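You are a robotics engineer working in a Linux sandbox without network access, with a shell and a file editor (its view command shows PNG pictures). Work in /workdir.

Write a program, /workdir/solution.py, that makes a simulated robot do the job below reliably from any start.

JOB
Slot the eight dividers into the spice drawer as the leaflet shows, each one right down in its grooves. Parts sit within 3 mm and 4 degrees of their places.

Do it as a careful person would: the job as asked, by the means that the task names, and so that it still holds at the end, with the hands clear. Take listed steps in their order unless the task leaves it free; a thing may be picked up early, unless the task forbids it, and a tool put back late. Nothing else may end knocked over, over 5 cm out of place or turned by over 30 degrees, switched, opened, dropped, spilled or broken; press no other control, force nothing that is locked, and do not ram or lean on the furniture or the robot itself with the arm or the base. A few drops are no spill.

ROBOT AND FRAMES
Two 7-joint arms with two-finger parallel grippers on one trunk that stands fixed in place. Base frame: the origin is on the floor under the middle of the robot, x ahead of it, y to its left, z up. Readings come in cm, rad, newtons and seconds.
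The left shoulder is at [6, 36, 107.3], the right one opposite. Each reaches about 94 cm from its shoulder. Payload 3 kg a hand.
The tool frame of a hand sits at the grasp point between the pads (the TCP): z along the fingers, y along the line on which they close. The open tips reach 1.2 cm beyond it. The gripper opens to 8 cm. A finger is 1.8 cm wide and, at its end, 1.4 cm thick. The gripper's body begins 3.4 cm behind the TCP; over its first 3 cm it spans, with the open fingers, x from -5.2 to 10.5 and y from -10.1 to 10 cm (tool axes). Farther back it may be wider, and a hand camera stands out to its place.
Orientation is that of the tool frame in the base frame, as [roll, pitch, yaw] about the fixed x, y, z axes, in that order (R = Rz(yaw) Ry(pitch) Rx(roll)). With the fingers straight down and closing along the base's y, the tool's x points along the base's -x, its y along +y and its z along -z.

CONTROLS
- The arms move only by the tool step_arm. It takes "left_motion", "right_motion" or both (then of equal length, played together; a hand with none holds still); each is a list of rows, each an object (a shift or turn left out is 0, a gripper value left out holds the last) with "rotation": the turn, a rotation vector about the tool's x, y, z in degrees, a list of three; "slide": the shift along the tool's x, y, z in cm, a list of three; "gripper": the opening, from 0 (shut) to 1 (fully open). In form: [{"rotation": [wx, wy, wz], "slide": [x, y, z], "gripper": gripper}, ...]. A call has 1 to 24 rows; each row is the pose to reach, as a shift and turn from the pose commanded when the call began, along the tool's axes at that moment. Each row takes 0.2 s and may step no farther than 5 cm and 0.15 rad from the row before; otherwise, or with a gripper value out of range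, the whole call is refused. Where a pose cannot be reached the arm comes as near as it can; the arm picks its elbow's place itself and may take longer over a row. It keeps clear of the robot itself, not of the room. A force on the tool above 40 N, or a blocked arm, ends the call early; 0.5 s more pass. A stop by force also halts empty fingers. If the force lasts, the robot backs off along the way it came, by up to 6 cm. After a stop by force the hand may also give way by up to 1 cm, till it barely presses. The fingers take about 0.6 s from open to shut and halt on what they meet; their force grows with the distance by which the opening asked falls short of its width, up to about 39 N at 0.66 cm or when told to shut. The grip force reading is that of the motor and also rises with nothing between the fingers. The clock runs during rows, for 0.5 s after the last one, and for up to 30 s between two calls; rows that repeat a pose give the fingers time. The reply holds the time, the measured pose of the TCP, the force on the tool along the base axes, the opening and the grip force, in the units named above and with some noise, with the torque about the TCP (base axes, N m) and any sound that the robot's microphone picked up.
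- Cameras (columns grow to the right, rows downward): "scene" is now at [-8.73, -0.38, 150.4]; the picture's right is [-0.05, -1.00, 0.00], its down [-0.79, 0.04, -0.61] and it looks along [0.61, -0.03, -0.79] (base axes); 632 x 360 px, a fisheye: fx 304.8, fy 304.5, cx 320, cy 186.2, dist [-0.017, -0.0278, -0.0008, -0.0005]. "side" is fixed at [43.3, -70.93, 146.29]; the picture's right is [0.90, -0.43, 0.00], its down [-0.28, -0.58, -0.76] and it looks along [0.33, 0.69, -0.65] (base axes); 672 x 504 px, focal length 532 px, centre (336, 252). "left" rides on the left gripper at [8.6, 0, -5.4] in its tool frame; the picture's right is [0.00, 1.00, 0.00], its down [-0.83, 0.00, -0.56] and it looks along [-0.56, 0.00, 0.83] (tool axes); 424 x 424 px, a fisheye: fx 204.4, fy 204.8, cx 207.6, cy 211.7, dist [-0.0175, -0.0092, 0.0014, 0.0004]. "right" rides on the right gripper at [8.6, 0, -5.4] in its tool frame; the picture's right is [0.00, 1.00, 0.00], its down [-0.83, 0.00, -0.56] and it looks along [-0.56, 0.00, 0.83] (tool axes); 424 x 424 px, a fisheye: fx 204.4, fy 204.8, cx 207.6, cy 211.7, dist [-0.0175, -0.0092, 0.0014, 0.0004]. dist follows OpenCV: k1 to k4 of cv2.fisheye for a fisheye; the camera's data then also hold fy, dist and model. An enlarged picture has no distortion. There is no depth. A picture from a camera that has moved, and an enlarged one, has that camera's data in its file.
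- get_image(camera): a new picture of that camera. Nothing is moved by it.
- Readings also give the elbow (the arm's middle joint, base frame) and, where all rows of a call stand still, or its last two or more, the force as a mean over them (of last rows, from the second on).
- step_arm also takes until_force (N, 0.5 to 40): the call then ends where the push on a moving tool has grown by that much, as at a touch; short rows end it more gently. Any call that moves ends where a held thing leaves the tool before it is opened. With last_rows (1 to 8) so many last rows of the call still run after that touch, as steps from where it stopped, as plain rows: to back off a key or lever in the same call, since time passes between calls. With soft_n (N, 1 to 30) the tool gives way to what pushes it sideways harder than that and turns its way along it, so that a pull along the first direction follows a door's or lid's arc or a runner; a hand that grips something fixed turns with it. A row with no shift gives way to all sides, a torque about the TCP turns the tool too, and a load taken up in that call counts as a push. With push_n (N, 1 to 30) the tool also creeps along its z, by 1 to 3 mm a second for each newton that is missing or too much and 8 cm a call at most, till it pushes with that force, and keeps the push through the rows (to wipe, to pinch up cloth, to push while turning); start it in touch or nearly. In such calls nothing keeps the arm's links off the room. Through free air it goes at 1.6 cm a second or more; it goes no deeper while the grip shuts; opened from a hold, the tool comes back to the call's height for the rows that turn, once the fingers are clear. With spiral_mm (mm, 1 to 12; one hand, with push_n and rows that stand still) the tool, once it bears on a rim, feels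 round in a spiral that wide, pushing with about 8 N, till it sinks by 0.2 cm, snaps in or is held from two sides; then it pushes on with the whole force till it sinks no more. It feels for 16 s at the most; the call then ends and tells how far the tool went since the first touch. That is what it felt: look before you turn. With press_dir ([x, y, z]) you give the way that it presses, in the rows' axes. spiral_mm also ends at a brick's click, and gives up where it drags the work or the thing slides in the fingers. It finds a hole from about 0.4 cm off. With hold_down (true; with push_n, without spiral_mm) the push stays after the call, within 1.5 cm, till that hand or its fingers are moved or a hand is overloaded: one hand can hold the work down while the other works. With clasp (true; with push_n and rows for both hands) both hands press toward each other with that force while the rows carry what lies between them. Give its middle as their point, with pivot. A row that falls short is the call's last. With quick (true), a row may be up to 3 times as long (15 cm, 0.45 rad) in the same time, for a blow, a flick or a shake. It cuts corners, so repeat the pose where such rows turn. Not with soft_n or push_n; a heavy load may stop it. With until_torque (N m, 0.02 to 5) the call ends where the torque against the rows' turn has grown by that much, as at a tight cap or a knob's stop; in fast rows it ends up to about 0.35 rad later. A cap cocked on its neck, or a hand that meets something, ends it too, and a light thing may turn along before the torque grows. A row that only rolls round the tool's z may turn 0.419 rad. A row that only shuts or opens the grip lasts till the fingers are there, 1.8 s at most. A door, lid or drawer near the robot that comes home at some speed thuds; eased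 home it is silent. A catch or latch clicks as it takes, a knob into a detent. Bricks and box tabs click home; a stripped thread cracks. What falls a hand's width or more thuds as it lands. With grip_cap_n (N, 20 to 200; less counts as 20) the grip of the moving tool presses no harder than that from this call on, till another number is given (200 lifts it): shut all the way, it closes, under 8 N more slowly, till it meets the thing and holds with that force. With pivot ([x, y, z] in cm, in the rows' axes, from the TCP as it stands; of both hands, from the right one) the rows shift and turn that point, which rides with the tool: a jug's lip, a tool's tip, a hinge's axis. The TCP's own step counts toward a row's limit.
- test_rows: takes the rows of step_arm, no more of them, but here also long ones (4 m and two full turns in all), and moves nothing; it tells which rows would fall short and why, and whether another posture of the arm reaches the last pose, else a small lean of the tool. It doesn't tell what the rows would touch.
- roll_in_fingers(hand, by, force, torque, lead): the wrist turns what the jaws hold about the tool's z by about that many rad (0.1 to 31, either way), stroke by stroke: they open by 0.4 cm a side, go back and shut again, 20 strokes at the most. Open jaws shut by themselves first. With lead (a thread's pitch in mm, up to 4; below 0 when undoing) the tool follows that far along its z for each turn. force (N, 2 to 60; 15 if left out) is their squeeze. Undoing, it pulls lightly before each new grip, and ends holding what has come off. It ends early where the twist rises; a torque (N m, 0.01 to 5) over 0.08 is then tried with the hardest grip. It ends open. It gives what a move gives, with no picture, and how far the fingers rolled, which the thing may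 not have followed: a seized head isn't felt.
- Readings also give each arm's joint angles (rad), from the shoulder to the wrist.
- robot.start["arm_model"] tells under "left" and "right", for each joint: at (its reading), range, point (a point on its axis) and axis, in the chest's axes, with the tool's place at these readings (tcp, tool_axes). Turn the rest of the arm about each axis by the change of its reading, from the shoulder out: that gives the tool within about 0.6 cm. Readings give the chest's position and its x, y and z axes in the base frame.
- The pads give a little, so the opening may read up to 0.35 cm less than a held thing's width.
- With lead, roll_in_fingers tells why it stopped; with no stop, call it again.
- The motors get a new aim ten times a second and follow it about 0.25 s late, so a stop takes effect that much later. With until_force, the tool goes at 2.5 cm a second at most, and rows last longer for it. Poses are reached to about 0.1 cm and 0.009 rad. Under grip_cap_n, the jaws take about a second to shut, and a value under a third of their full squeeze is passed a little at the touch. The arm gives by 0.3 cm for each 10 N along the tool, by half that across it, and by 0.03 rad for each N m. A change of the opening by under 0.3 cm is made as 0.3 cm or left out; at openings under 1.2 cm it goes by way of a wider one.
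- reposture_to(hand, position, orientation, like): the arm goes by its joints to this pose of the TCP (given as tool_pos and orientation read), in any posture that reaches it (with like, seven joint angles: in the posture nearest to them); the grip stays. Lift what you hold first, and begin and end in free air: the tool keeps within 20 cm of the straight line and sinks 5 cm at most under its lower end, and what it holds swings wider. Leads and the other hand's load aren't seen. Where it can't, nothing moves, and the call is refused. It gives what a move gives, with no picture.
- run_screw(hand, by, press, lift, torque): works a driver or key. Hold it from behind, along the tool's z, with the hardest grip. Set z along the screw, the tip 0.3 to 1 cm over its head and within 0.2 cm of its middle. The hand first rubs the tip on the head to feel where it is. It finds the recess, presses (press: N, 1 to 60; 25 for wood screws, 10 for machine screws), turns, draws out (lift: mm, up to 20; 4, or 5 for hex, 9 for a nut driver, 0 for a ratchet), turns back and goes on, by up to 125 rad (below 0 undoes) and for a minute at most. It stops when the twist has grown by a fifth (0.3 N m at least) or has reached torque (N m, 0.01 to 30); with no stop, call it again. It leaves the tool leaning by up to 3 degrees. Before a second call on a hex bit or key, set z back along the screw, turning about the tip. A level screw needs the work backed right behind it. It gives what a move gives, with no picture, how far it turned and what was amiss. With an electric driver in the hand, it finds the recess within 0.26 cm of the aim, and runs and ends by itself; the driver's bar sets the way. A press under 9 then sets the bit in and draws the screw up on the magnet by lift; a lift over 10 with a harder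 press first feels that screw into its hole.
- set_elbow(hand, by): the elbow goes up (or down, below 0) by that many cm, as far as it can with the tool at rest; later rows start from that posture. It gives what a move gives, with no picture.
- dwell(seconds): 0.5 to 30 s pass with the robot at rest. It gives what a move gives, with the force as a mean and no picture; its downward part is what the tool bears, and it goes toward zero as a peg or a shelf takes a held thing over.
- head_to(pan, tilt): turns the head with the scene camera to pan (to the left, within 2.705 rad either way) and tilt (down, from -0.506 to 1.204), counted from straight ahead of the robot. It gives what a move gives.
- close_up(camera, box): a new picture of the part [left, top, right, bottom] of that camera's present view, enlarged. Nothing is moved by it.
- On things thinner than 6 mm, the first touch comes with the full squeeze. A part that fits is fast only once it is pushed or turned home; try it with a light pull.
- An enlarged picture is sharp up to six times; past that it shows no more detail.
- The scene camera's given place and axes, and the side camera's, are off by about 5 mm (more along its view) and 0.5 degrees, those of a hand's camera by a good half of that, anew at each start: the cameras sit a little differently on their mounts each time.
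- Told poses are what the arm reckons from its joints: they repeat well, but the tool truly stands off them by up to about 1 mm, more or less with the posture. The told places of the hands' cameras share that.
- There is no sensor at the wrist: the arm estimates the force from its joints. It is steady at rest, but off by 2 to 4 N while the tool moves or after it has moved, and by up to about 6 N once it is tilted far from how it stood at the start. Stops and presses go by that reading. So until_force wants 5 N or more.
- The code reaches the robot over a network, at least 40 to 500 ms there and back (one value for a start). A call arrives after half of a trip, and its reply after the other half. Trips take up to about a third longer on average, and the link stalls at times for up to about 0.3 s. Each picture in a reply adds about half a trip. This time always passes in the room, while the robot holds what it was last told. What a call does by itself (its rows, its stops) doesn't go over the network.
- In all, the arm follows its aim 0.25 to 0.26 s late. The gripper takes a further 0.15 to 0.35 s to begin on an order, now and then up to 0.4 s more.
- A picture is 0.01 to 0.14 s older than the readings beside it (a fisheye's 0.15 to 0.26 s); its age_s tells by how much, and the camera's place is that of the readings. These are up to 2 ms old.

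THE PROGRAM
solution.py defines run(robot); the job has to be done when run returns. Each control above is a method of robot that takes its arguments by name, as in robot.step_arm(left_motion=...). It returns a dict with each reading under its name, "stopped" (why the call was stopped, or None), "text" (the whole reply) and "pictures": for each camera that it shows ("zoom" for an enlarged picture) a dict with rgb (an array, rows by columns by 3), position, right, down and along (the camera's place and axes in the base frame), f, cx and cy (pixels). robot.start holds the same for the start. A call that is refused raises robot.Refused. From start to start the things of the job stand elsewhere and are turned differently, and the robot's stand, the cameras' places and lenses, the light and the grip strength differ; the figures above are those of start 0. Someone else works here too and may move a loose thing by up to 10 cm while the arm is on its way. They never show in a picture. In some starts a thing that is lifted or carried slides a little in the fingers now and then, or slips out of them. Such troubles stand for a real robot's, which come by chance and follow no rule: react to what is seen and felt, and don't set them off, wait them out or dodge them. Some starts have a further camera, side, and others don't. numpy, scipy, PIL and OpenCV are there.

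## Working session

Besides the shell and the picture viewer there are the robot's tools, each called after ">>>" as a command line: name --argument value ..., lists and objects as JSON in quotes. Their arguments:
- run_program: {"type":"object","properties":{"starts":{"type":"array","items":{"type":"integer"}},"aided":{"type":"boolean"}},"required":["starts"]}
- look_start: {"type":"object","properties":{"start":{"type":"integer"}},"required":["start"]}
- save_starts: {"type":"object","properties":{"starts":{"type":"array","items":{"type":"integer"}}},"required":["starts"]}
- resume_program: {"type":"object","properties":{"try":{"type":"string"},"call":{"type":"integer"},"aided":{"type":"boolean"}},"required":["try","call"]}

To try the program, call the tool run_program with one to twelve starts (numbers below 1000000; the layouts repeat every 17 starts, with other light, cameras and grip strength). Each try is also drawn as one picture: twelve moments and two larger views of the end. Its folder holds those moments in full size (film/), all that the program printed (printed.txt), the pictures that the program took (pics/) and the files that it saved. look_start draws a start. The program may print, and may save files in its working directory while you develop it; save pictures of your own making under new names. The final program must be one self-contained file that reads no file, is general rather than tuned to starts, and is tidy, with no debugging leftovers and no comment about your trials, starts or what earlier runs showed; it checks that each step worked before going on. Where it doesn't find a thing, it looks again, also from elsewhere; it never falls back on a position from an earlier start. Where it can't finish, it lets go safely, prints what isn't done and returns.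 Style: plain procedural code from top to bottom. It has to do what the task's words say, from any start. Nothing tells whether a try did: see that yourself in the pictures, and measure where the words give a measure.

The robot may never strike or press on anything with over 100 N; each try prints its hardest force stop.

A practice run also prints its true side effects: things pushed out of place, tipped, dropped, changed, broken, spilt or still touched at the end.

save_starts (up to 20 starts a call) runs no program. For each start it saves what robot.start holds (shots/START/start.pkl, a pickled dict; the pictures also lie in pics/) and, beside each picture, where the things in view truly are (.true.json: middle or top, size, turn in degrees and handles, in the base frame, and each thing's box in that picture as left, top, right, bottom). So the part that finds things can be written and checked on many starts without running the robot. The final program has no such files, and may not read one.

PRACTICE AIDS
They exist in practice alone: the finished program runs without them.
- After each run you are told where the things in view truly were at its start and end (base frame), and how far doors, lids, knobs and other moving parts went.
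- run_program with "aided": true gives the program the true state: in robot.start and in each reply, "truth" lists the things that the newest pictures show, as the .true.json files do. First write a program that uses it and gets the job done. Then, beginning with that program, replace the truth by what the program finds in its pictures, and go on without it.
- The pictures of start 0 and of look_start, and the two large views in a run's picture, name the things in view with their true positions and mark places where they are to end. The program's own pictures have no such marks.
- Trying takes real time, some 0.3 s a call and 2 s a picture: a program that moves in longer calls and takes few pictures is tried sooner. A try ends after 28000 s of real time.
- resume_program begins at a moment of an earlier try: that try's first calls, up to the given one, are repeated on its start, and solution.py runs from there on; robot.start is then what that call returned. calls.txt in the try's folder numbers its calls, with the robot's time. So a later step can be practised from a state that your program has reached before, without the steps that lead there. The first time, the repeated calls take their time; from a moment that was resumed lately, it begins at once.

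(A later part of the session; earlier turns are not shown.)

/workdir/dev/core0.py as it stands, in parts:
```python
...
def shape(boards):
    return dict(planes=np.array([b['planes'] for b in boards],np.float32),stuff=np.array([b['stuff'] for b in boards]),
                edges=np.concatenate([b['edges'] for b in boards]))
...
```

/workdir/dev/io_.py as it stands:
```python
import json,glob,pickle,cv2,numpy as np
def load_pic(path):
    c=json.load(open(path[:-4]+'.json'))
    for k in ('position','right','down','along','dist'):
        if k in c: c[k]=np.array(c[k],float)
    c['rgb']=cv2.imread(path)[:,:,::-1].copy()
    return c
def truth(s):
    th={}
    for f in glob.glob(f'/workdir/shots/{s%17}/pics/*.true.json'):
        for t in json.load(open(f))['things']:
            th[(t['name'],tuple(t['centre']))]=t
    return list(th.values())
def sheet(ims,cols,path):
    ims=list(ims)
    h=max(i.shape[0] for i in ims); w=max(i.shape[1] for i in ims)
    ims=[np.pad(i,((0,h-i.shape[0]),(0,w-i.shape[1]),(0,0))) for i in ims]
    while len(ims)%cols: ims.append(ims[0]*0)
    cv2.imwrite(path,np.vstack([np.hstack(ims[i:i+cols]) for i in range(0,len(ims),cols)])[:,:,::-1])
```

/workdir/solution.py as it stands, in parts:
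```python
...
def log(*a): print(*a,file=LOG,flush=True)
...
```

```bash
cd /workdir
mkdir -p src; cat > src/10_head.py <<'EOF'
"""Slot the eight dividers into the spice drawer as its leaflet shows.

The drawer, the two stands and the dividers are found by fitting their shapes to the edges in the pictures.
The drawer is drawn into reach, the dividers go in in the leaflet's order (long, cross, short), each is
checked in its place, and the drawer is slid back. Lengths are in cm, poses are 4 x 4 matrices in the base frame.
"""
import itertools

import cv2
import numpy as np
from numpy.linalg import inv, norm
from scipy.ndimage import gaussian_filter1d, maximum_filter1d
from scipy.spatial.transform import Rotation

# The furniture and the parts. The drawer's frame lies on the table under the middle of its inside, with x to the
# right as seen from its front. A divider's frame lies in the middle of its top edge, with x along it.
TABLE = 74.0
FLOOR, RIM, PANEL = 0.9, 6.0, 6.8
HALF_WIDE, HALF_DEEP = 17.0, 11.6
COLUMNS, ROWS = 5.6 * np.arange(-2, 3), np.array([-3.8, 3.8])
HEIGHT, THICK, GROOVE, CHAMFER = 5.0, 0.6, 0.66, 0.15
TOP = FLOOR + HEIGHT
LENGTH = {"long": 33.9, "cross": 23.1, "short": 9.3}
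SLOTS = {"long": COLUMNS, "cross": ROWS, "short": np.array([3.1])}
LANES = (-6.75, -2.25, 2.25, 6.75)

# The leaflet: kind, place and heading in the drawer of each divider, step by step.
LEAFLET = ([("long", 0.0, y, 0) for y in ROWS]
           + [("cross", COLUMNS[i], 0.0, 90) for i in (0, 1, 2, 4)]
           + [("short", COLUMNS[3], 6.9, -90), ("short", COLUMNS[3], -6.9, 90)])

# The robot. SIDE is +1 for the left arm, and DOWN is the tool with its fingers down and its camera toward -x.
SIDE = {"left": 1, "right": -1}
DOWN = np.diag([-1.0, 1.0, -1.0, 1.0])

# What the faces are made of, and their tones (log brightness, warmth, greenness) when upright and when level.
WOOD, FELT, GREEN, BAMBOO, DARK, STEEL, SHADE, DESK, HAND = range(9)
TONE = np.array([[[4.42, 0.79, 0.03], [4.88, 0.65, 0.07]], [[4.30, 0.03, 0.03]] * 2, [[4.30, 0.44, 0.30]] * 2,
                 [[4.45, 0.78, 0.14], [5.10, 0.57, 0.125]], [[3.90, 0.60, -0.02], [4.25, 0.56, -0.02]],
                 [[4.90, 0.10, 0.03]] * 2, [[3.70, 0.70, 0.02]] * 2, [[4.75, 0.65, 0.04]] * 2, [[5.0, 0.0, 0.0]] * 2])
TONE_SPREAD = np.array([0.3, 0.12, 0.04])
TO_TONE = np.array([[1 / 3, 1.0, -0.5], [1 / 3, 0.0, 1.0], [1 / 3, -1.0, -0.5]])

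# How far a fit may move a thing along and about its own axes (cm, rad), as standard deviations.
ON_TABLE = np.array([3.0, 3.0, 0.08, 0.002, 0.002, 0.2])
ROUGHLY_ON_TABLE = np.array([3.0, 3.0, 0.3, 0.006, 0.006, 0.2])
IN_FINGERS = np.array([1.0, 0.1, 0.3, 0.001, 0.05, 0.005])
CAMERA_PLAY = np.array([0.3, 0.3, 0.3, 0.006, 0.006, 0.006])


# ---------------------------------------------------------------- poses

def frame(x=0.0, y=0.0, z=0.0, yaw=0.0, pitch=0.0, roll=0.0):
    """The pose at this place, turned by these angles in degrees."""
    pose = np.eye(4)
    pose[:3, :3] = Rotation.from_euler("xyz", [roll, pitch, yaw], degrees=True).as_matrix()
    pose[:3, 3] = x, y, z
    return pose


def nudge(step):
    """The pose given by a shift and a rotation vector."""
    pose = np.eye(4)
    pose[:3, :3] = Rotation.from_rotvec(step[3:]).as_matrix()
    pose[:3, 3] = step[:3]
    return pose


def step_between(start, end):
    """The shift and rotation vector, along the first pose's axes, that lead to the second."""
    change = inv(start) @ end
    return np.append(change[:3, 3], Rotation.from_matrix(change[:3, :3]).as_rotvec())


def place(pose, points):
    return np.asarray(points, float) @ pose[:3, :3].T + pose[:3, 3]


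def raised(pose, by):
    return frame(z=by) @ pose


def yaw_of(pose):
    return np.degrees(np.arctan2(pose[1, 0], pose[0, 0]))


def levelled(pose, z=TABLE):
    return frame(pose[0, 3], pose[1, 3], z, yaw_of(pose))


def wrapped(angle):
    return (angle + 180) % 360 - 180


def unit(vectors):
    return vectors / np.maximum(norm(vectors, axis=-1, keepdims=True), 1e-9)


EOF
cat > src/20_shapes.py <<'EOF'
# ---------------------------------------------------------------- shapes

def board(axis, along, across, height, stuff, chamfers=(0, 0, 0, 0), ends=None):
    """An upright convex board that runs along x (axis 0) or y; its chamfers go round from the first low corner."""
    (a, b), (near, far), (low, high), c = sorted(along), sorted(across), height, chamfers
    ring = [(a, low + c[0]), (a + c[0], low), (b - c[1], low), (b, low + c[1]),
            (b, high - c[2]), (b - c[2], high), (a + c[3], high), (a, high - c[3])]
    ring = np.array([p for p, q in zip(ring, ring[1:] + ring[:1]) if p != q], float)
    order = [axis, 1 - axis, 2]
    front, back = (np.insert(ring, 1, side, axis=1)[:, order] for side in (near, far))
    run = unit(np.roll(ring, -1, 0) - ring)
    normals = np.vstack([np.column_stack([run[:, 1], 0 * run[:, 0], -run[:, 0]]), [[0, -1, 0], [0, 1, 0]]])[:, order]
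    planes = np.column_stack([normals, np.append((normals[:-2] * front).sum(1), [-near, far])])
    pairs = (front, np.roll(front, -1, 0)), (back, np.roll(back, -1, 0)), (front, back)
    faces = np.where(abs(normals[:, axis]) > 0.9, stuff if ends is None else ends, stuff)
    return np.resize(planes, (10, 4)), np.resize(faces, 10), np.concatenate([np.stack(p, 1) for p in pairs])


def thing(kind, boards, pose=None):
    """A rigid thing made of boards; its pose is None as long as it has not been found."""
    planes, faces, edges = zip(*boards)
    corners = np.concatenate(edges).reshape(-1, 3)
    return {"kind": kind, "pose": pose, "planes": np.array(planes, np.float32), "faces": np.array(faces),
            "edges": np.concatenate(edges), "low": corners.min(0), "high": corners.max(0)}


def pieces(half, gaps):
    """The stretches that are left of a length when grooves are cut at these places."""
    return list(zip([-half, *(gaps + GROOVE / 2)], [*(gaps - GROOVE / 2), half]))


def make_drawer():
    boards = [board(0, (-HALF_WIDE, HALF_WIDE), (-HALF_DEEP, HALF_DEEP), (0, FLOOR), FELT),
              board(0, (-18.8, 18.8), (-13.99, -12.4), (0, PANEL), WOOD),
              board(0, (-18.8, 18.8), (-14.0, -13.99), (0, PANEL), GREEN),
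              board(0, (-5.95, 5.95), (-16.2, -15.5), (3.35, 4.05), STEEL)]
    walls = (0, HALF_WIDE, HALF_DEEP, COLUMNS), (1, HALF_DEEP - 0.4, HALF_WIDE, ROWS)
    for side, (axis, half, out, grooves) in itertools.product((-1, 1), walls):
        boards.append(board(axis, (-half - 0.8, half + 0.8), (side * out, side * (out + 0.8)), (0, RIM), WOOD))
        boards.append(board(axis, (1 - half, half - 1), (side * out, side * (out - 0.004)), (0, RIM - 0.01), SHADE))
        boards += [board(axis, piece, (side * out, side * (out - 0.4)), (FLOOR, RIM), WOOD,
                         (0, 0, CHAMFER, CHAMFER), SHADE) for piece in pieces(half, grooves)]
    return thing("drawer", boards)


def make_divider(kind):
    across, boards = (-THICK / 2, THICK / 2), []
    for i, piece in enumerate(pieces(LENGTH[kind] / 2, SLOTS[kind])):
        first, last = CHAMFER * (i == 0), CHAMFER * (i == len(SLOTS[kind]))
        chamfers = (first, last, CHAMFER, CHAMFER) if kind == "long" else (CHAMFER, CHAMFER, last, first)
        boards.append(board(0, piece, across, (-HEIGHT, 0), BAMBOO, chamfers))
    bridge = (-HEIGHT, -HEIGHT / 2) if kind == "long" else (-HEIGHT / 2, 0)
    boards += [board(0, (x - GROOVE / 2, x + GROOVE / 2), across, bridge, BAMBOO) for x in SLOTS[kind]]
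    return thing(kind, boards)


def make_stand(blocks):
    boards = [board(0, (-8.95, 8.95), (-11, 11), (0, FLOOR), DARK)]
    for x, y, side in itertools.product(LANES, blocks, (-1, 1)):
        boards.append(board(1, (y - 1.1, y + 1.1), (x + side * 0.36, x + side * 1.26), (FLOOR, 2.5), DARK))
    return thing("stand", boards)


def make_hand(pose, opening):
    """A generous outline of the gripper: what lies behind it in a picture is not used."""
    boards = [board(0, (-2.6, 2.6), (-10.3, 10.3), (-12, -3.2), HAND)]
    for side in (-1, 1):
        inner = side * opening / 2
        boards.append(board(0, (-1.15, 1.15), (inner, inner + side * 1.9), (-1.2, 1.5), HAND))
        boards.append(board(0, (-1.3, 1.3), (inner + side * 0.5, inner + side * 3.1), (-3.3, -0.3), HAND))
    return thing("hand", boards, pose)


def corners_of(item, pose=None):
    """The eight corners of the box round a thing."""
    return place(item["pose"] if pose is None else pose, list(itertools.product(*zip(item["low"], item["high"]))))


def move_together(group, pose):
    """Gives the first thing of the group this pose and takes the others along."""
    change = pose @ inv(group[0]["pose"])
    for item in group:
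        item["pose"] = change @ item["pose"]


EOF
cat > src/30_see.py <<'EOF'
# ---------------------------------------------------------------- seeing

def project(pic, points):
    """Columns and rows at which these points show in a picture."""
    x, y, z = np.moveaxis((points - pic["eye"][:3, 3]) @ pic["eye"][:3, :3], -1, 0)
    scale = 1 / np.maximum(z, 1e-3)
    if pic.get("model") == "fisheye":
        off = np.hypot(x, y) + 1e-9
        angle = np.arctan2(off, z)
        scale = angle * np.polyval([*pic["dist"][::-1], 1], angle ** 2) / off
    return np.stack([pic["f"] * x * scale + pic["cx"], pic.get("fy", pic["f"]) * y * scale + pic["cy"]], -1)


def in_view(pic, points):
    pixels = project(pic, points)
    ahead = unit(points - pic["eye"][:3, 3]) @ pic["eye"][:3, 2] > (0.56 if pic.get("model") == "fisheye" else 0.3)
    return ahead & (pixels > 3).all(-1) & (pixels < np.array(pic["rgb"].shape[1::-1]) - 4).all(-1)


def colours(pic, pixels):
    pixels = pixels.astype(np.float32)
    return cv2.remap(pic["rgb"], pixels[..., 0], pixels[..., 1], cv2.INTER_LINEAR, borderMode=cv2.BORDER_REPLICATE)


def cast(things, eye, rays):
    """Distance, stuff and normal of what each ray from the eye meets first, the table top included."""
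    stuff, normal = np.full(len(rays), DESK), np.tile([0.0, 0.0, 1.0], (len(rays), 1))
    with np.errstate(divide="ignore", invalid="ignore"):
        depth = np.where(rays[:, 2] < -1e-3, (TABLE - eye[2]) / rays[:, 2], 1e3)
        for item in things:
            origin = place(inv(item["pose"]), eye).astype(np.float32)
            local = (rays @ item["pose"][:3, :3]).astype(np.float32)
            low, high = (item["low"] - origin) / local, (item["high"] - origin) / local
            near = np.flatnonzero(np.minimum(low, high).max(1) < np.minimum(np.maximum(low, high).min(1), depth))
            normals = item["planes"][..., :3].transpose(1, 0, 2)
            facing = normals @ local[near].T
            reach = (item["planes"][..., 3].T - normals @ origin)[..., None] / facing
            entries = np.where(facing < 0, reach, -np.inf)
            entry = entries.max(0)
            entry[(entry < 0) | (entry >= np.where(facing >= 0, reach, np.inf).min(0))] = np.inf
            ray = np.flatnonzero(entry.min(0) < depth[near])
            first = entry[:, ray].argmin(0)
            face = entries[:, first, ray].argmax(0)
            depth[near[ray]], stuff[near[ray]] = entry[first, ray], item["faces"][first, face]
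            normal[near[ray]] = normals[face, first] @ item["pose"][:3, :3].T
    return depth, stuff, normal


def tone_of(stuff, normal):
    return TONE[stuff, (normal[:, 2] > 0.5).astype(int)] / TONE_SPREAD


def outline(pic, group, scene):
    """Points on those edges of the group that the picture should show, with the change of tone across each."""
    eye = pic["eye"][:3, 3]
    edges = np.concatenate([place(item["pose"], item["edges"]) for item in group])
    run, sight = edges[:, 1] - edges[:, 0], edges.mean(1) - eye
    span = norm(np.cross(run, sight), axis=1) / (sight ** 2).sum(1) * pic["f"]
    count = np.where(span > 2.5, np.minimum(np.ceil(span / 6), 5 * norm(run, axis=1) + 3), 0).astype(int)
    edge = np.repeat(np.arange(len(edges)), count)
    share = (np.concatenate([np.arange(n) for n in count]) + 0.5) / count[edge]
    points = edges[edge, 0] + share[:, None] * run[edge]
    keep = np.intersect1d(np.flatnonzero(in_view(pic, points)), np.unique(points.round(2), True, axis=0)[1])
    points, along = points[keep], unit(run[edge[keep]])
    across, distance = unit(np.cross(along, points - eye)), norm(points - eye, axis=1)
    pixel = project(pic, points)
    lengthwise = unit(project(pic, points + 0.01 * along) - pixel)
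    crosswise = (project(pic, points + 0.01 * across) - pixel) / 0.01
    crosswise -= lengthwise * (crosswise * lengthwise).sum(1, keepdims=True)
    size = 1 / np.maximum(norm(crosswise, axis=1), 1e-3)
    hits = [cast(scene + pic["hands"], eye, unit(points + by * size[:, None] * across - eye))
            for by in (-0.02, 0.02, -1.5, 1.5)]
    gap = np.minimum(hits[0][0], hits[1][0]) - distance
    keep = (abs(gap) < 0.05) & (hits[2][1] != HAND) & (hits[3][1] != HAND)
    for (depth, stuff, normal), (other_depth, other_stuff, other_normal) in (hits[:2], hits[2:]):
        keep &= (stuff != other_stuff) | ((normal * other_normal).sum(1) < 0.9) | (abs(depth - other_depth) > 1)
    marks = {"point": points, "across": across, "size": size, "pixel": pixel, "lengthwise": lengthwise,
             "crosswise": unit(crosswise), "change": tone_of(*hits[3][1:]) - tone_of(*hits[2][1:])}
    return {name: values[keep] for name, values in marks.items()}


def scan(pic, marks, reach):
    """Across each edge point, every half pixel: the slope of the colour, and its part that is as expected."""
    steps = np.arange(-2 * reach, 2 * reach + 1) / 2
    line = marks["pixel"][:, None] + steps[:, None] * marks["crosswise"][:, None]
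    strip = np.mean([colours(pic, line + by * marks["lengthwise"][:, None]) for by in range(-2, 3)], axis=0)
    slope = 2 * gaussian_filter1d(strip, 1.6, axis=1, order=1, mode="nearest")
    tones = slope / (gaussian_filter1d(strip, 2, axis=1, mode="nearest") + 8) @ TO_TONE / TONE_SPREAD
    return steps, norm(slope, axis=2), (tones * unit(marks["change"])[:, None]).sum(2)


def find_edges(pic, marks, reach):
    """Adds to the marks how far off (cm) the nearest fitting edge in the picture lies, and how much it counts."""
    steps, slope, expected = scan(pic, marks, reach + 2)
    clear = norm(marks["change"], axis=1)
    peak = (slope >= np.roll(slope, 1, 1)) & (slope > np.roll(slope, -1, 1)) & (abs(steps) <= reach) & (slope > 2.5)
    peak &= (expected > 0.04) | (clear[:, None] < 1.2)
    merit = peak * np.minimum(slope, 25) * np.exp(-1.5 * (steps / reach) ** 2)
    best = merit.argmax(1).clip(1, len(steps) - 2)
    before, at, after = (slope[np.arange(len(best)), best + by] for by in (-1, 0, 1))
    marks["off"] = (steps[best] + 0.25 * (before - after) / np.minimum(before - 2 * at + after, -1e-6)) * marks["size"]
    marks["weight"] = peak.any(1) * np.minimum(at / 12, 1) * np.clip(clear, 0.5, 1)
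    return marks


def leverage(marks, pose):
    """How far each edge point moves across its edge for a shift along, or a turn about, the axes of a pose."""
    turning = np.cross(marks["point"] - pose[:3, 3], marks["across"])
    return np.hstack([marks["across"] @ pose[:3, :3], turning @ pose[:3, :3]])


def outlines(pics, group, scene):
    pairs = [(pic, outline(pic, group, scene)) for pic in pics]
    return [(pic, marks) for pic, marks in pairs if len(marks["size"])]


def sweep(pics, group, scene, ranges, slack=0.0):
    """Moves the group, within these ranges along and about its axes, to where most of its edges are met."""
    free = np.flatnonzero(ranges)
    ticks = np.array(list(itertools.product(np.linspace(-1, 1, 17), repeat=len(free))), np.float32)
    grid, votes = ticks * np.asarray(ranges, np.float32)[free], np.zeros(len(ticks))
    for pic, marks in outlines(pics, group, scene):
        lever = (leverage(marks, group[0]["pose"])[:, free] / marks["size"][:, None]).astype(np.float32)
        farthest = abs(lever) @ grid[-1]
        reach = int(min(np.percentile(farthest, 90), 120)) + 4
        vote = np.tanh(scan(pic, marks, reach)[2] / 0.3).clip(-0.2, 1)
        blur = np.median(farthest) / 16 + slack / np.median(marks["size"])
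        vote = gaussian_filter1d(maximum_filter1d(vote, 1 + 2 * int(blur), axis=1), 1 + blur, axis=1)
        vote = (vote - vote.mean(1, keepdims=True)) * norm(marks["change"], axis=1, keepdims=True).clip(0, 2)
        vote[:, [0, -1]] = 0
        for row, arm in zip(vote, lever):
            votes += row[(2 * (grid @ arm + reach) + 0.5).astype(int).clip(0, 4 * reach)]
    step = np.zeros(6)
    step[free] = grid[np.argmax(votes - 0.01 * np.ptp(votes) * (ticks ** 2).sum(1))]
    move_together(group, group[0]["pose"] @ nudge(step))


def solve(lever, off, spread, weight, strayed, play):
    """The step that best removes the offsets, heeding no outliers, for a thing that has strayed from its anchor."""
    lever, off, step = lever / spread[:, None], off / spread, np.zeros(len(play))
    for width in (6, 3, 2, 1.5, 1.5):
        trust = weight / (1 + ((off - lever @ step) / width) ** 2) / 6
        step = np.linalg.solve(lever.T * trust @ lever + np.diag(play ** -2.0),
                               lever.T * trust @ off - strayed / play ** 2)
    return step


def joined(all_marks):
    """Offsets, their spreads and their weights, of several pictures in one row."""
    off, size, weight = (np.concatenate([m[name] for m in all_marks]) for name in ("off", "size", "weight"))
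    return off, np.hypot(0.5 * size, 0.008), weight


def support(pics, group, scene):
    """The share of the group's clear edges that the pictures show just where they are expected."""
    met = clear = 0
    for pic, marks in outlines(pics, group, scene):
        marks = find_edges(pic, marks, 2)
        counts = norm(marks["change"], axis=1) > 1.5
        met += (counts & (marks["weight"] > 0) & (abs(marks["off"]) < np.hypot(marks["size"], 0.02))).sum()
        clear += counts.sum()
    return met / (clear + 5)


def fit(pics, group, scene, play, anchor=None, reaches=(5, 3, 2, 2)):
    """Moves the group onto the edges in the pictures, staying near the anchor pose; returns its support."""
    anchor = group[0]["pose"] if anchor is None else anchor
    for reach in reaches:
        found = [find_edges(pic, marks, reach) for pic, marks in outlines(pics, group, scene)]
        if not found:
            return 0.0
        pose = group[0]["pose"]
        lever = np.vstack([leverage(marks, pose) for marks in found])
        move_together(group, pose @ nudge(solve(lever, *joined(found), step_between(anchor, pose), play)))
    return support(pics, group, scene)


def plan_grid(x_range, y_range, z, cell):
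    x, y = np.meshgrid(np.arange(*x_range, cell), np.arange(*y_range, cell), indexing="ij")
    return np.dstack([x, y, np.full(x.shape, z)])


def plan_tones(pic, grid):
    """The tones that the picture shows at the points of a grid."""
    return np.log(colours(pic, project(pic, grid)) + 8) @ TO_TONE / TONE_SPREAD


def candidates(pic, group, middle, yaws):
    """The likeliest poses of a group that stands on the table, by matching how it would look from above."""
    cell, half, z, eye = 0.5, norm(group[0]["high"][:2]) + 2, TABLE + TOP, pic["eye"][:3, 3]
    grid = plan_grid((42 - half, 104 + half), (-62 - half, 62 + half), z, cell)
    seen = cv2.GaussianBlur(plan_tones(pic, grid).astype(np.float32), (0, 0), 1.0)
    lean = (middle - eye[:2]) * TOP / 2 / (eye[2] - TABLE)
    patch = plan_grid(*(middle - lean + np.array([[-half], [half]])).T, z, cell)
    rays, found = unit(patch.reshape(-1, 3) - eye), []
    for yaw in yaws:
        move_together(group, frame(*middle, TABLE, yaw))
        _, stuff, normal = cast(group, eye, rays)
        model = cv2.GaussianBlur(tone_of(stuff, normal).reshape(patch.shape).astype(np.float32), (0, 0), 1.0)
        _, score, _, (col, row) = cv2.minMaxLoc(cv2.matchTemplate(seen, model, cv2.TM_CCOEFF_NORMED))
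        found.append((score, frame(*(middle + grid[row, col, :2] - patch[0, 0, :2]), TABLE, yaw)))
    return [pose for _, pose in sorted(found, key=lambda pair: -pair[0])]


def search(pic, group, scene):
    """Looks for a group all over the table and leaves it at the best pose; returns its support there."""
    tried = []
    for rough in candidates(pic, group, np.array([78.0, 0.0]), range(0, 360, 10))[:1]:
        for pose in candidates(pic, group, rough[:2, 3], range(0, 360, 6))[:5]:
            move_together(group, pose)
            sweep([pic], group, scene, (2, 2, 0, 0, 0, 0.08))
            tried.append((fit([pic], group, scene, ROUGHLY_ON_TABLE), group[0]["pose"]))
    share, pose = max(tried, key=lambda pair: pair[0])
    move_together(group, pose)
    return share


EOF
cat > dev/h.py <<'EOF'
import sys,time,glob,re; sys.path.insert(0,'/workdir/dev')
from io_ import *
_src=''.join(open(f).read() for f in sorted(glob.glob('/workdir/src/*.py')))
exec(compile('\n'.join('' if l.rstrip().endswith('# DBG') else l for l in _src.split('\n')),'src','exec'))
def aspic(c):
    c=dict(c); T=np.eye(4); T[:3,:3]=np.column_stack([c['right'],c['down'],c['along']]); T[:3,3]=c['position']
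    c['eye']=T; c['rgb']=c['rgb'].astype(np.float32); c['hands']=[]; return c
def draw(pic,group,scene,scale=2):
    im=cv2.resize(pic['rgb'].clip(0,255).astype(np.uint8),None,fx=scale,fy=scale,interpolation=cv2.INTER_CUBIC)
    for _,m in outlines([pic],group,scene):
        m=find_edges(pic,m,2); ok=(m['weight']>0)&(abs(m['off'])<np.hypot(m['size'],.02)); cl=norm(m['change'],axis=1)>1.5
        for p,k,c in zip(m['pixel'],ok,cl):
            cv2.circle(im,tuple(((p+.5)*scale*8-4).astype(int)),8,(0,255,0) if k else (255,0,0) if c else (0,0,255),-1,cv2.LINE_AA,3)
    return im
def true_poses(s):
    T=truth(s); D=[t for t in T if t['name']=='spice drawer'][0]
    d=frame(*D['centre'][:2],TABLE,D['yaw'])@frame(y=1.9)
    out=[d]
    for names in (('long divider','short divider'),('cross divider',)):
        ts=[t for t in T if t['name'] in names]
        out.append(frame(*np.mean([t['centre'][:2] for t in ts],0),TABLE,ts[0]['yaw']-90))
    return out
EDGE=[58.5,58,53,55,54,56.5,61,60,59,59,55,53,60,50.5,52,58,52]
def groups():
    D=make_drawer(); D['pose']=np.eye(4); out=[[D]]
    for kinds,blocks in ((('long','short')*2,(-8.2,-2.2,2.2,8.2)),(('cross',)*4,(-7,7))):
        S=make_stand(blocks); S['pose']=np.eye(4); g=[S]
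        for k,x in zip(kinds,LANES):
            p=make_divider(k); p['pose']=frame(x,0,TOP,-90); g.append(p)
        out.append(g)
    return out
EOF
cat > dev/t3.py <<'EOF'
from h import *
for s in range(17):
    d=glob.glob(f'runs/00[34]_start{s}')[0]
    pic=aspic(load_pic(sorted(glob.glob(f'{d}/pics/*_scene.png'))[1]))
    line=f'{s:2d}'
    for g,T in zip(groups(),true_poses(s)):
        t=time.time(); sh=search(pic,g,g); P=g[0]['pose']
        line+=f" | {sh:.2f} {P[0,3]-T[0,3]:5.1f} {P[1,3]-T[1,3]:5.1f} {wrapped(yaw_of(P)-yaw_of(T)):6.1f} {time.time()-t:.1f}s"
    print(line,flush=True)
EOF
python3 dev/t3.py
```

```text
 0 | 0.88   1.6   0.1    0.1 2.0s | 0.45  -9.6 -70.3 -157.1 1.3s | 0.68   1.6  -0.3  179.6 1.1s
 1 | 0.84   0.5  -0.6   -0.2 2.0s | 0.46  -8.5 -69.5 -149.9 1.4s | 0.82  -0.1  -0.6    0.1 1.2s
 2 | 0.67   0.4   0.1    0.2 1.9s | 0.50  10.0 -65.6 -167.2 1.3s | 0.68  -1.1   0.2 -180.0 1.1s
 3 | 0.84   1.4  -0.1   -0.1 2.0s | 0.70   1.9   0.3   -0.3 1.3s | 0.79   1.5  -0.4 -179.7 1.1s
 4 | 0.83  -1.4   0.4    0.7 1.9s | 0.35 -32.1 -26.3  -88.5 1.3s | 0.79  -2.4   1.2    0.2 1.1s
 5 | 0.86   0.6  -0.5    0.3 1.7s | 0.73   6.5 -67.4  150.1 1.0s | 0.78   0.8  -0.5 -179.7 0.9s
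 6 | 0.80  -0.3   1.7    0.8 1.6s | 0.62  -1.0   1.3   -0.5 1.3s | 0.66  -1.1   2.1 -179.4 1.1s
 7 | 0.82   1.1  -0.5    0.5 1.9s | 0.54   4.6 -73.1 -173.4 1.2s | 0.76   1.5  -0.6 -179.6 1.1s
 8 | 0.80   2.3   2.2    0.8 1.8s | 0.77   2.4   2.6   -0.1 1.3s | 0.73   2.8   1.9 -179.0 1.1s
 9 | 0.88   0.3   0.1    0.2 1.8s | 0.66  -2.5 -74.6  171.3 1.2s | 0.74   0.1   0.0  179.7 1.1s
10 | 0.84  -0.0   0.3   -1.5 2.0s | 0.76   0.8   0.8   -0.5 1.3s | 0.62  -0.5   0.6 -179.6 1.1s
11 | 0.78   0.5  -0.1   -0.7 1.9s | 0.70   1.1   0.1   -0.3 1.3s | 0.77  -0.5   0.0    0.3 1.1s
12 | 0.77  -0.1  -1.3    0.4 1.9s | 0.70  -3.5 -66.5  147.3 1.3s | 0.76  -0.3  -1.3  179.8 1.1s
13 | 0.84  -1.1  -1.1   -0.1 1.9s | 0.73  -1.2  -0.9   -0.3 1.3s | 0.76  -1.5  -1.0 -180.0 1.1s
14 | 0.85   0.5   0.5    0.2 1.8s | 0.77  -1.0 -71.9  151.5 1.0s | 0.90   0.4   0.5 -179.5 0.9s
15 | 0.86   0.5   0.8   -0.2 1.5s | 0.80   0.5   0.7   -0.2 0.9s | 0.84   0.4   0.9  179.8 0.8s
16 | 0.84   0.7   0.8    0.8 1.4s | 0.61 -15.6 -65.2   -5.0 1.0s | 0.77   0.7   0.9    0.8 0.9s
```

```bash
cd /workdir; ls; wc -l src/* dev/*.py
```

```text
dev
pics
runs
shots
solution.py
src
start0
view
   98 src/10_head.py
   85 src/20_shapes.py
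  217 src/30_see.py
   39 dev/base.py
  163 dev/core0.py
   15 dev/exp.py
   31 dev/h.py
   19 dev/io_.py
   11 dev/t1.py
   38 dev/t2.py
    9 dev/t3.py
  725 total
```

```bash
cd /workdir; cat src/10_head.py src/20_shapes.py
```

```text
"""Slot the eight dividers into the spice drawer as its leaflet shows.

The drawer, the two stands and the dividers are found by fitting their shapes to the edges in the pictures.
The drawer is drawn into reach, the dividers go in in the leaflet's order (long, cross, short), each is
checked in its place, and the drawer is slid back. Lengths are in cm, poses are 4 x 4 matrices in the base frame.
"""
import itertools

import cv2
import numpy as np
from numpy.linalg import inv, norm
from scipy.ndimage import gaussian_filter1d, maximum_filter1d
from scipy.spatial.transform import Rotation

# The furniture and the parts. The drawer's frame lies on the table under the middle of its inside, with x to the
# right as seen from its front. A divider's frame lies in the middle of its top edge, with x along it.
TABLE = 74.0
FLOOR, RIM, PANEL = 0.9, 6.0, 6.8
HALF_WIDE, HALF_DEEP = 17.0, 11.6
COLUMNS, ROWS = 5.6 * np.arange(-2, 3), np.array([-3.8, 3.8])
HEIGHT, THICK, GROOVE, CHAMFER = 5.0, 0.6, 0.66, 0.15
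TOP = FLOOR + HEIGHT
LENGTH = {"long": 33.9, "cross": 23.1, "short": 9.3}
SLOTS = {"long": COLUMNS, "cross": ROWS, "short": np.array([3.1])}
LANES = (-6.75, -2.25, 2.25, 6.75)

# The leaflet: kind, place and heading in the drawer of each divider, step by step.
LEAFLET = ([("long", 0.0, y, 0) for y in ROWS]
           + [("cross", COLUMNS[i], 0.0, 90) for i in (0, 1, 2, 4)]
           + [("short", COLUMNS[3], 6.9, -90), ("short", COLUMNS[3], -6.9, 90)])

# The robot. SIDE is +1 for the left arm, and DOWN is the tool with its fingers down and its camera toward -x.
SIDE = {"left": 1, "right": -1}
DOWN = np.diag([-1.0, 1.0, -1.0, 1.0])

# What the faces are made of, and their tones (log brightness, warmth, greenness) when upright and when level.
WOOD, FELT, GREEN, BAMBOO, DARK, STEEL, SHADE, DESK, HAND = range(9)
TONE = np.array([[[4.42, 0.79, 0.03], [4.88, 0.65, 0.07]], [[4.30, 0.03, 0.03]] * 2, [[4.30, 0.44, 0.30]] * 2,
                 [[4.45, 0.78, 0.14], [5.10, 0.57, 0.125]], [[3.90, 0.60, -0.02], [4.25, 0.56, -0.02]],
                 [[4.90, 0.10, 0.03]] * 2, [[3.70, 0.70, 0.02]] * 2, [[4.75, 0.65, 0.04]] * 2, [[5.0, 0.0, 0.0]] * 2])
TONE_SPREAD = np.array([0.3, 0.12, 0.04])
TO_TONE = np.array([[1 / 3, 1.0, -0.5], [1 / 3, 0.0, 1.0], [1 / 3, -1.0, -0.5]])

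# How far a fit may move a thing along and about its own axes (cm, rad), as standard deviations.
ON_TABLE = np.array([3.0, 3.0, 0.08, 0.002, 0.002, 0.2])
ROUGHLY_ON_TABLE = np.array([3.0, 3.0, 0.3, 0.006, 0.006, 0.2])
IN_FINGERS = np.array([1.0, 0.1, 0.3, 0.001, 0.05, 0.005])
CAMERA_PLAY = np.array([0.3, 0.3, 0.3, 0.006, 0.006, 0.006])


# ---------------------------------------------------------------- poses

def frame(x=0.0, y=0.0, z=0.0, yaw=0.0, pitch=0.0, roll=0.0):
    """The pose at this place, turned by these angles in degrees."""
    pose = np.eye(4)
    pose[:3, :3] = Rotation.from_euler("xyz", [roll, pitch, yaw], degrees=True).as_matrix()
    pose[:3, 3] = x, y, z
    return pose


def nudge(step):
    """The pose given by a shift and a rotation vector."""
    pose = np.eye(4)
    pose[:3, :3] = Rotation.from_rotvec(step[3:]).as_matrix()
    pose[:3, 3] = step[:3]
    return pose


def step_between(start, end):
    """The shift and rotation vector, along the first pose's axes, that lead to the second."""
    change = inv(start) @ end
    return np.append(change[:3, 3], Rotation.from_matrix(change[:3, :3]).as_rotvec())


def place(pose, points):
    return np.asarray(points, float) @ pose[:3, :3].T + pose[:3, 3]


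def raised(pose, by):
    return frame(z=by) @ pose


def yaw_of(pose):
    return np.degrees(np.arctan2(pose[1, 0], pose[0, 0]))


def levelled(pose, z=TABLE):
    return frame(pose[0, 3], pose[1, 3], z, yaw_of(pose))


def wrapped(angle):
    return (angle + 180) % 360 - 180


def unit(vectors):
    return vectors / np.maximum(norm(vectors, axis=-1, keepdims=True), 1e-9)


# ---------------------------------------------------------------- shapes

def board(axis, along, across, height, stuff, chamfers=(0, 0, 0, 0), ends=None):
    """An upright convex board that runs along x (axis 0) or y; its chamfers go round from the first low corner."""
    (a, b), (near, far), (low, high), c = sorted(along), sorted(across), height, chamfers
    ring = [(a, low + c[0]), (a + c[0], low), (b - c[1], low), (b, low + c[1]),
            (b, high - c[2]), (b - c[2], high), (a + c[3], high), (a, high - c[3])]
    ring = np.array([p for p, q in zip(ring, ring[1:] + ring[:1]) if p != q], float)
    order = [axis, 1 - axis, 2]
    front, back = (np.insert(ring, 1, side, axis=1)[:, order] for side in (near, far))
    run = unit(np.roll(ring, -1, 0) - ring)
    normals = np.vstack([np.column_stack([run[:, 1], 0 * run[:, 0], -run[:, 0]]), [[0, -1, 0], [0, 1, 0]]])[:, order]
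    planes = np.column_stack([normals, np.append((normals[:-2] * front).sum(1), [-near, far])])
    pairs = (front, np.roll(front, -1, 0)), (back, np.roll(back, -1, 0)), (front, back)
    faces = np.where(abs(normals[:, axis]) > 0.9, stuff if ends is None else ends, stuff)
    return np.resize(planes, (10, 4)), np.resize(faces, 10), np.concatenate([np.stack(p, 1) for p in pairs])


def thing(kind, boards, pose=None):
    """A rigid thing made of boards; its pose is None as long as it has not been found."""
    planes, faces, edges = zip(*boards)
    corners = np.concatenate(edges).reshape(-1, 3)
    return {"kind": kind, "pose": pose, "planes": np.array(planes, np.float32), "faces": np.array(faces),
            "edges": np.concatenate(edges), "low": corners.min(0), "high": corners.max(0)}


def pieces(half, gaps):
    """The stretches that are left of a length when grooves are cut at these places."""
    return list(zip([-half, *(gaps + GROOVE / 2)], [*(gaps - GROOVE / 2), half]))


def make_drawer():
    boards = [board(0, (-HALF_WIDE, HALF_WIDE), (-HALF_DEEP, HALF_DEEP), (0, FLOOR), FELT),
              board(0, (-18.8, 18.8), (-13.99, -12.4), (0, PANEL), WOOD),
              board(0, (-18.8, 18.8), (-14.0, -13.99), (0, PANEL), GREEN),
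              board(0, (-5.95, 5.95), (-16.2, -15.5), (3.35, 4.05), STEEL)]
    walls = (0, HALF_WIDE, HALF_DEEP, COLUMNS), (1, HALF_DEEP - 0.4, HALF_WIDE, ROWS)
    for side, (axis, half, out, grooves) in itertools.product((-1, 1), walls):
        boards.append(board(axis, (-half - 0.8, half + 0.8), (side * out, side * (out + 0.8)), (0, RIM), WOOD))
        boards.append(board(axis, (1 - half, half - 1), (side * out, side * (out - 0.004)), (0, RIM - 0.01), SHADE))
        boards += [board(axis, piece, (side * out, side * (out - 0.4)), (FLOOR, RIM), WOOD,
                         (0, 0, CHAMFER, CHAMFER), SHADE) for piece in pieces(half, grooves)]
    return thing("drawer", boards)


def make_divider(kind):
    across, boards = (-THICK / 2, THICK / 2), []
    for i, piece in enumerate(pieces(LENGTH[kind] / 2, SLOTS[kind])):
        first, last = CHAMFER * (i == 0), CHAMFER * (i == len(SLOTS[kind]))
        chamfers = (first, last, CHAMFER, CHAMFER) if kind == "long" else (CHAMFER, CHAMFER, last, first)
        boards.append(board(0, piece, across, (-HEIGHT, 0), BAMBOO, chamfers))
    bridge = (-HEIGHT, -HEIGHT / 2) if kind == "long" else (-HEIGHT / 2, 0)
    boards += [board(0, (x - GROOVE / 2, x + GROOVE / 2), across, bridge, BAMBOO) for x in SLOTS[kind]]
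    return thing(kind, boards)


def make_stand(blocks):
    boards = [board(0, (-8.95, 8.95), (-11, 11), (0, FLOOR), DARK)]
    for x, y, side in itertools.product(LANES, blocks, (-1, 1)):
        boards.append(board(1, (y - 1.1, y + 1.1), (x + side * 0.36, x + side * 1.26), (FLOOR, 2.5), DARK))
    return thing("stand", boards)


def make_hand(pose, opening):
    """A generous outline of the gripper: what lies behind it in a picture is not used."""
    boards = [board(0, (-2.6, 2.6), (-10.3, 10.3), (-12, -3.2), HAND)]
    for side in (-1, 1):
        inner = side * opening / 2
        boards.append(board(0, (-1.15, 1.15), (inner, inner + side * 1.9), (-1.2, 1.5), HAND))
        boards.append(board(0, (-1.3, 1.3), (inner + side * 0.5, inner + side * 3.1), (-3.3, -0.3), HAND))
    return thing("hand", boards, pose)


def corners_of(item, pose=None):
    """The eight corners of the box round a thing."""
    return place(item["pose"] if pose is None else pose, list(itertools.product(*zip(item["low"], item["high"]))))


def move_together(group, pose):
    """Gives the first thing of the group this pose and takes the others along."""
    change = pose @ inv(group[0]["pose"])
    for item in group:
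        item["pose"] = change @ item["pose"]
```

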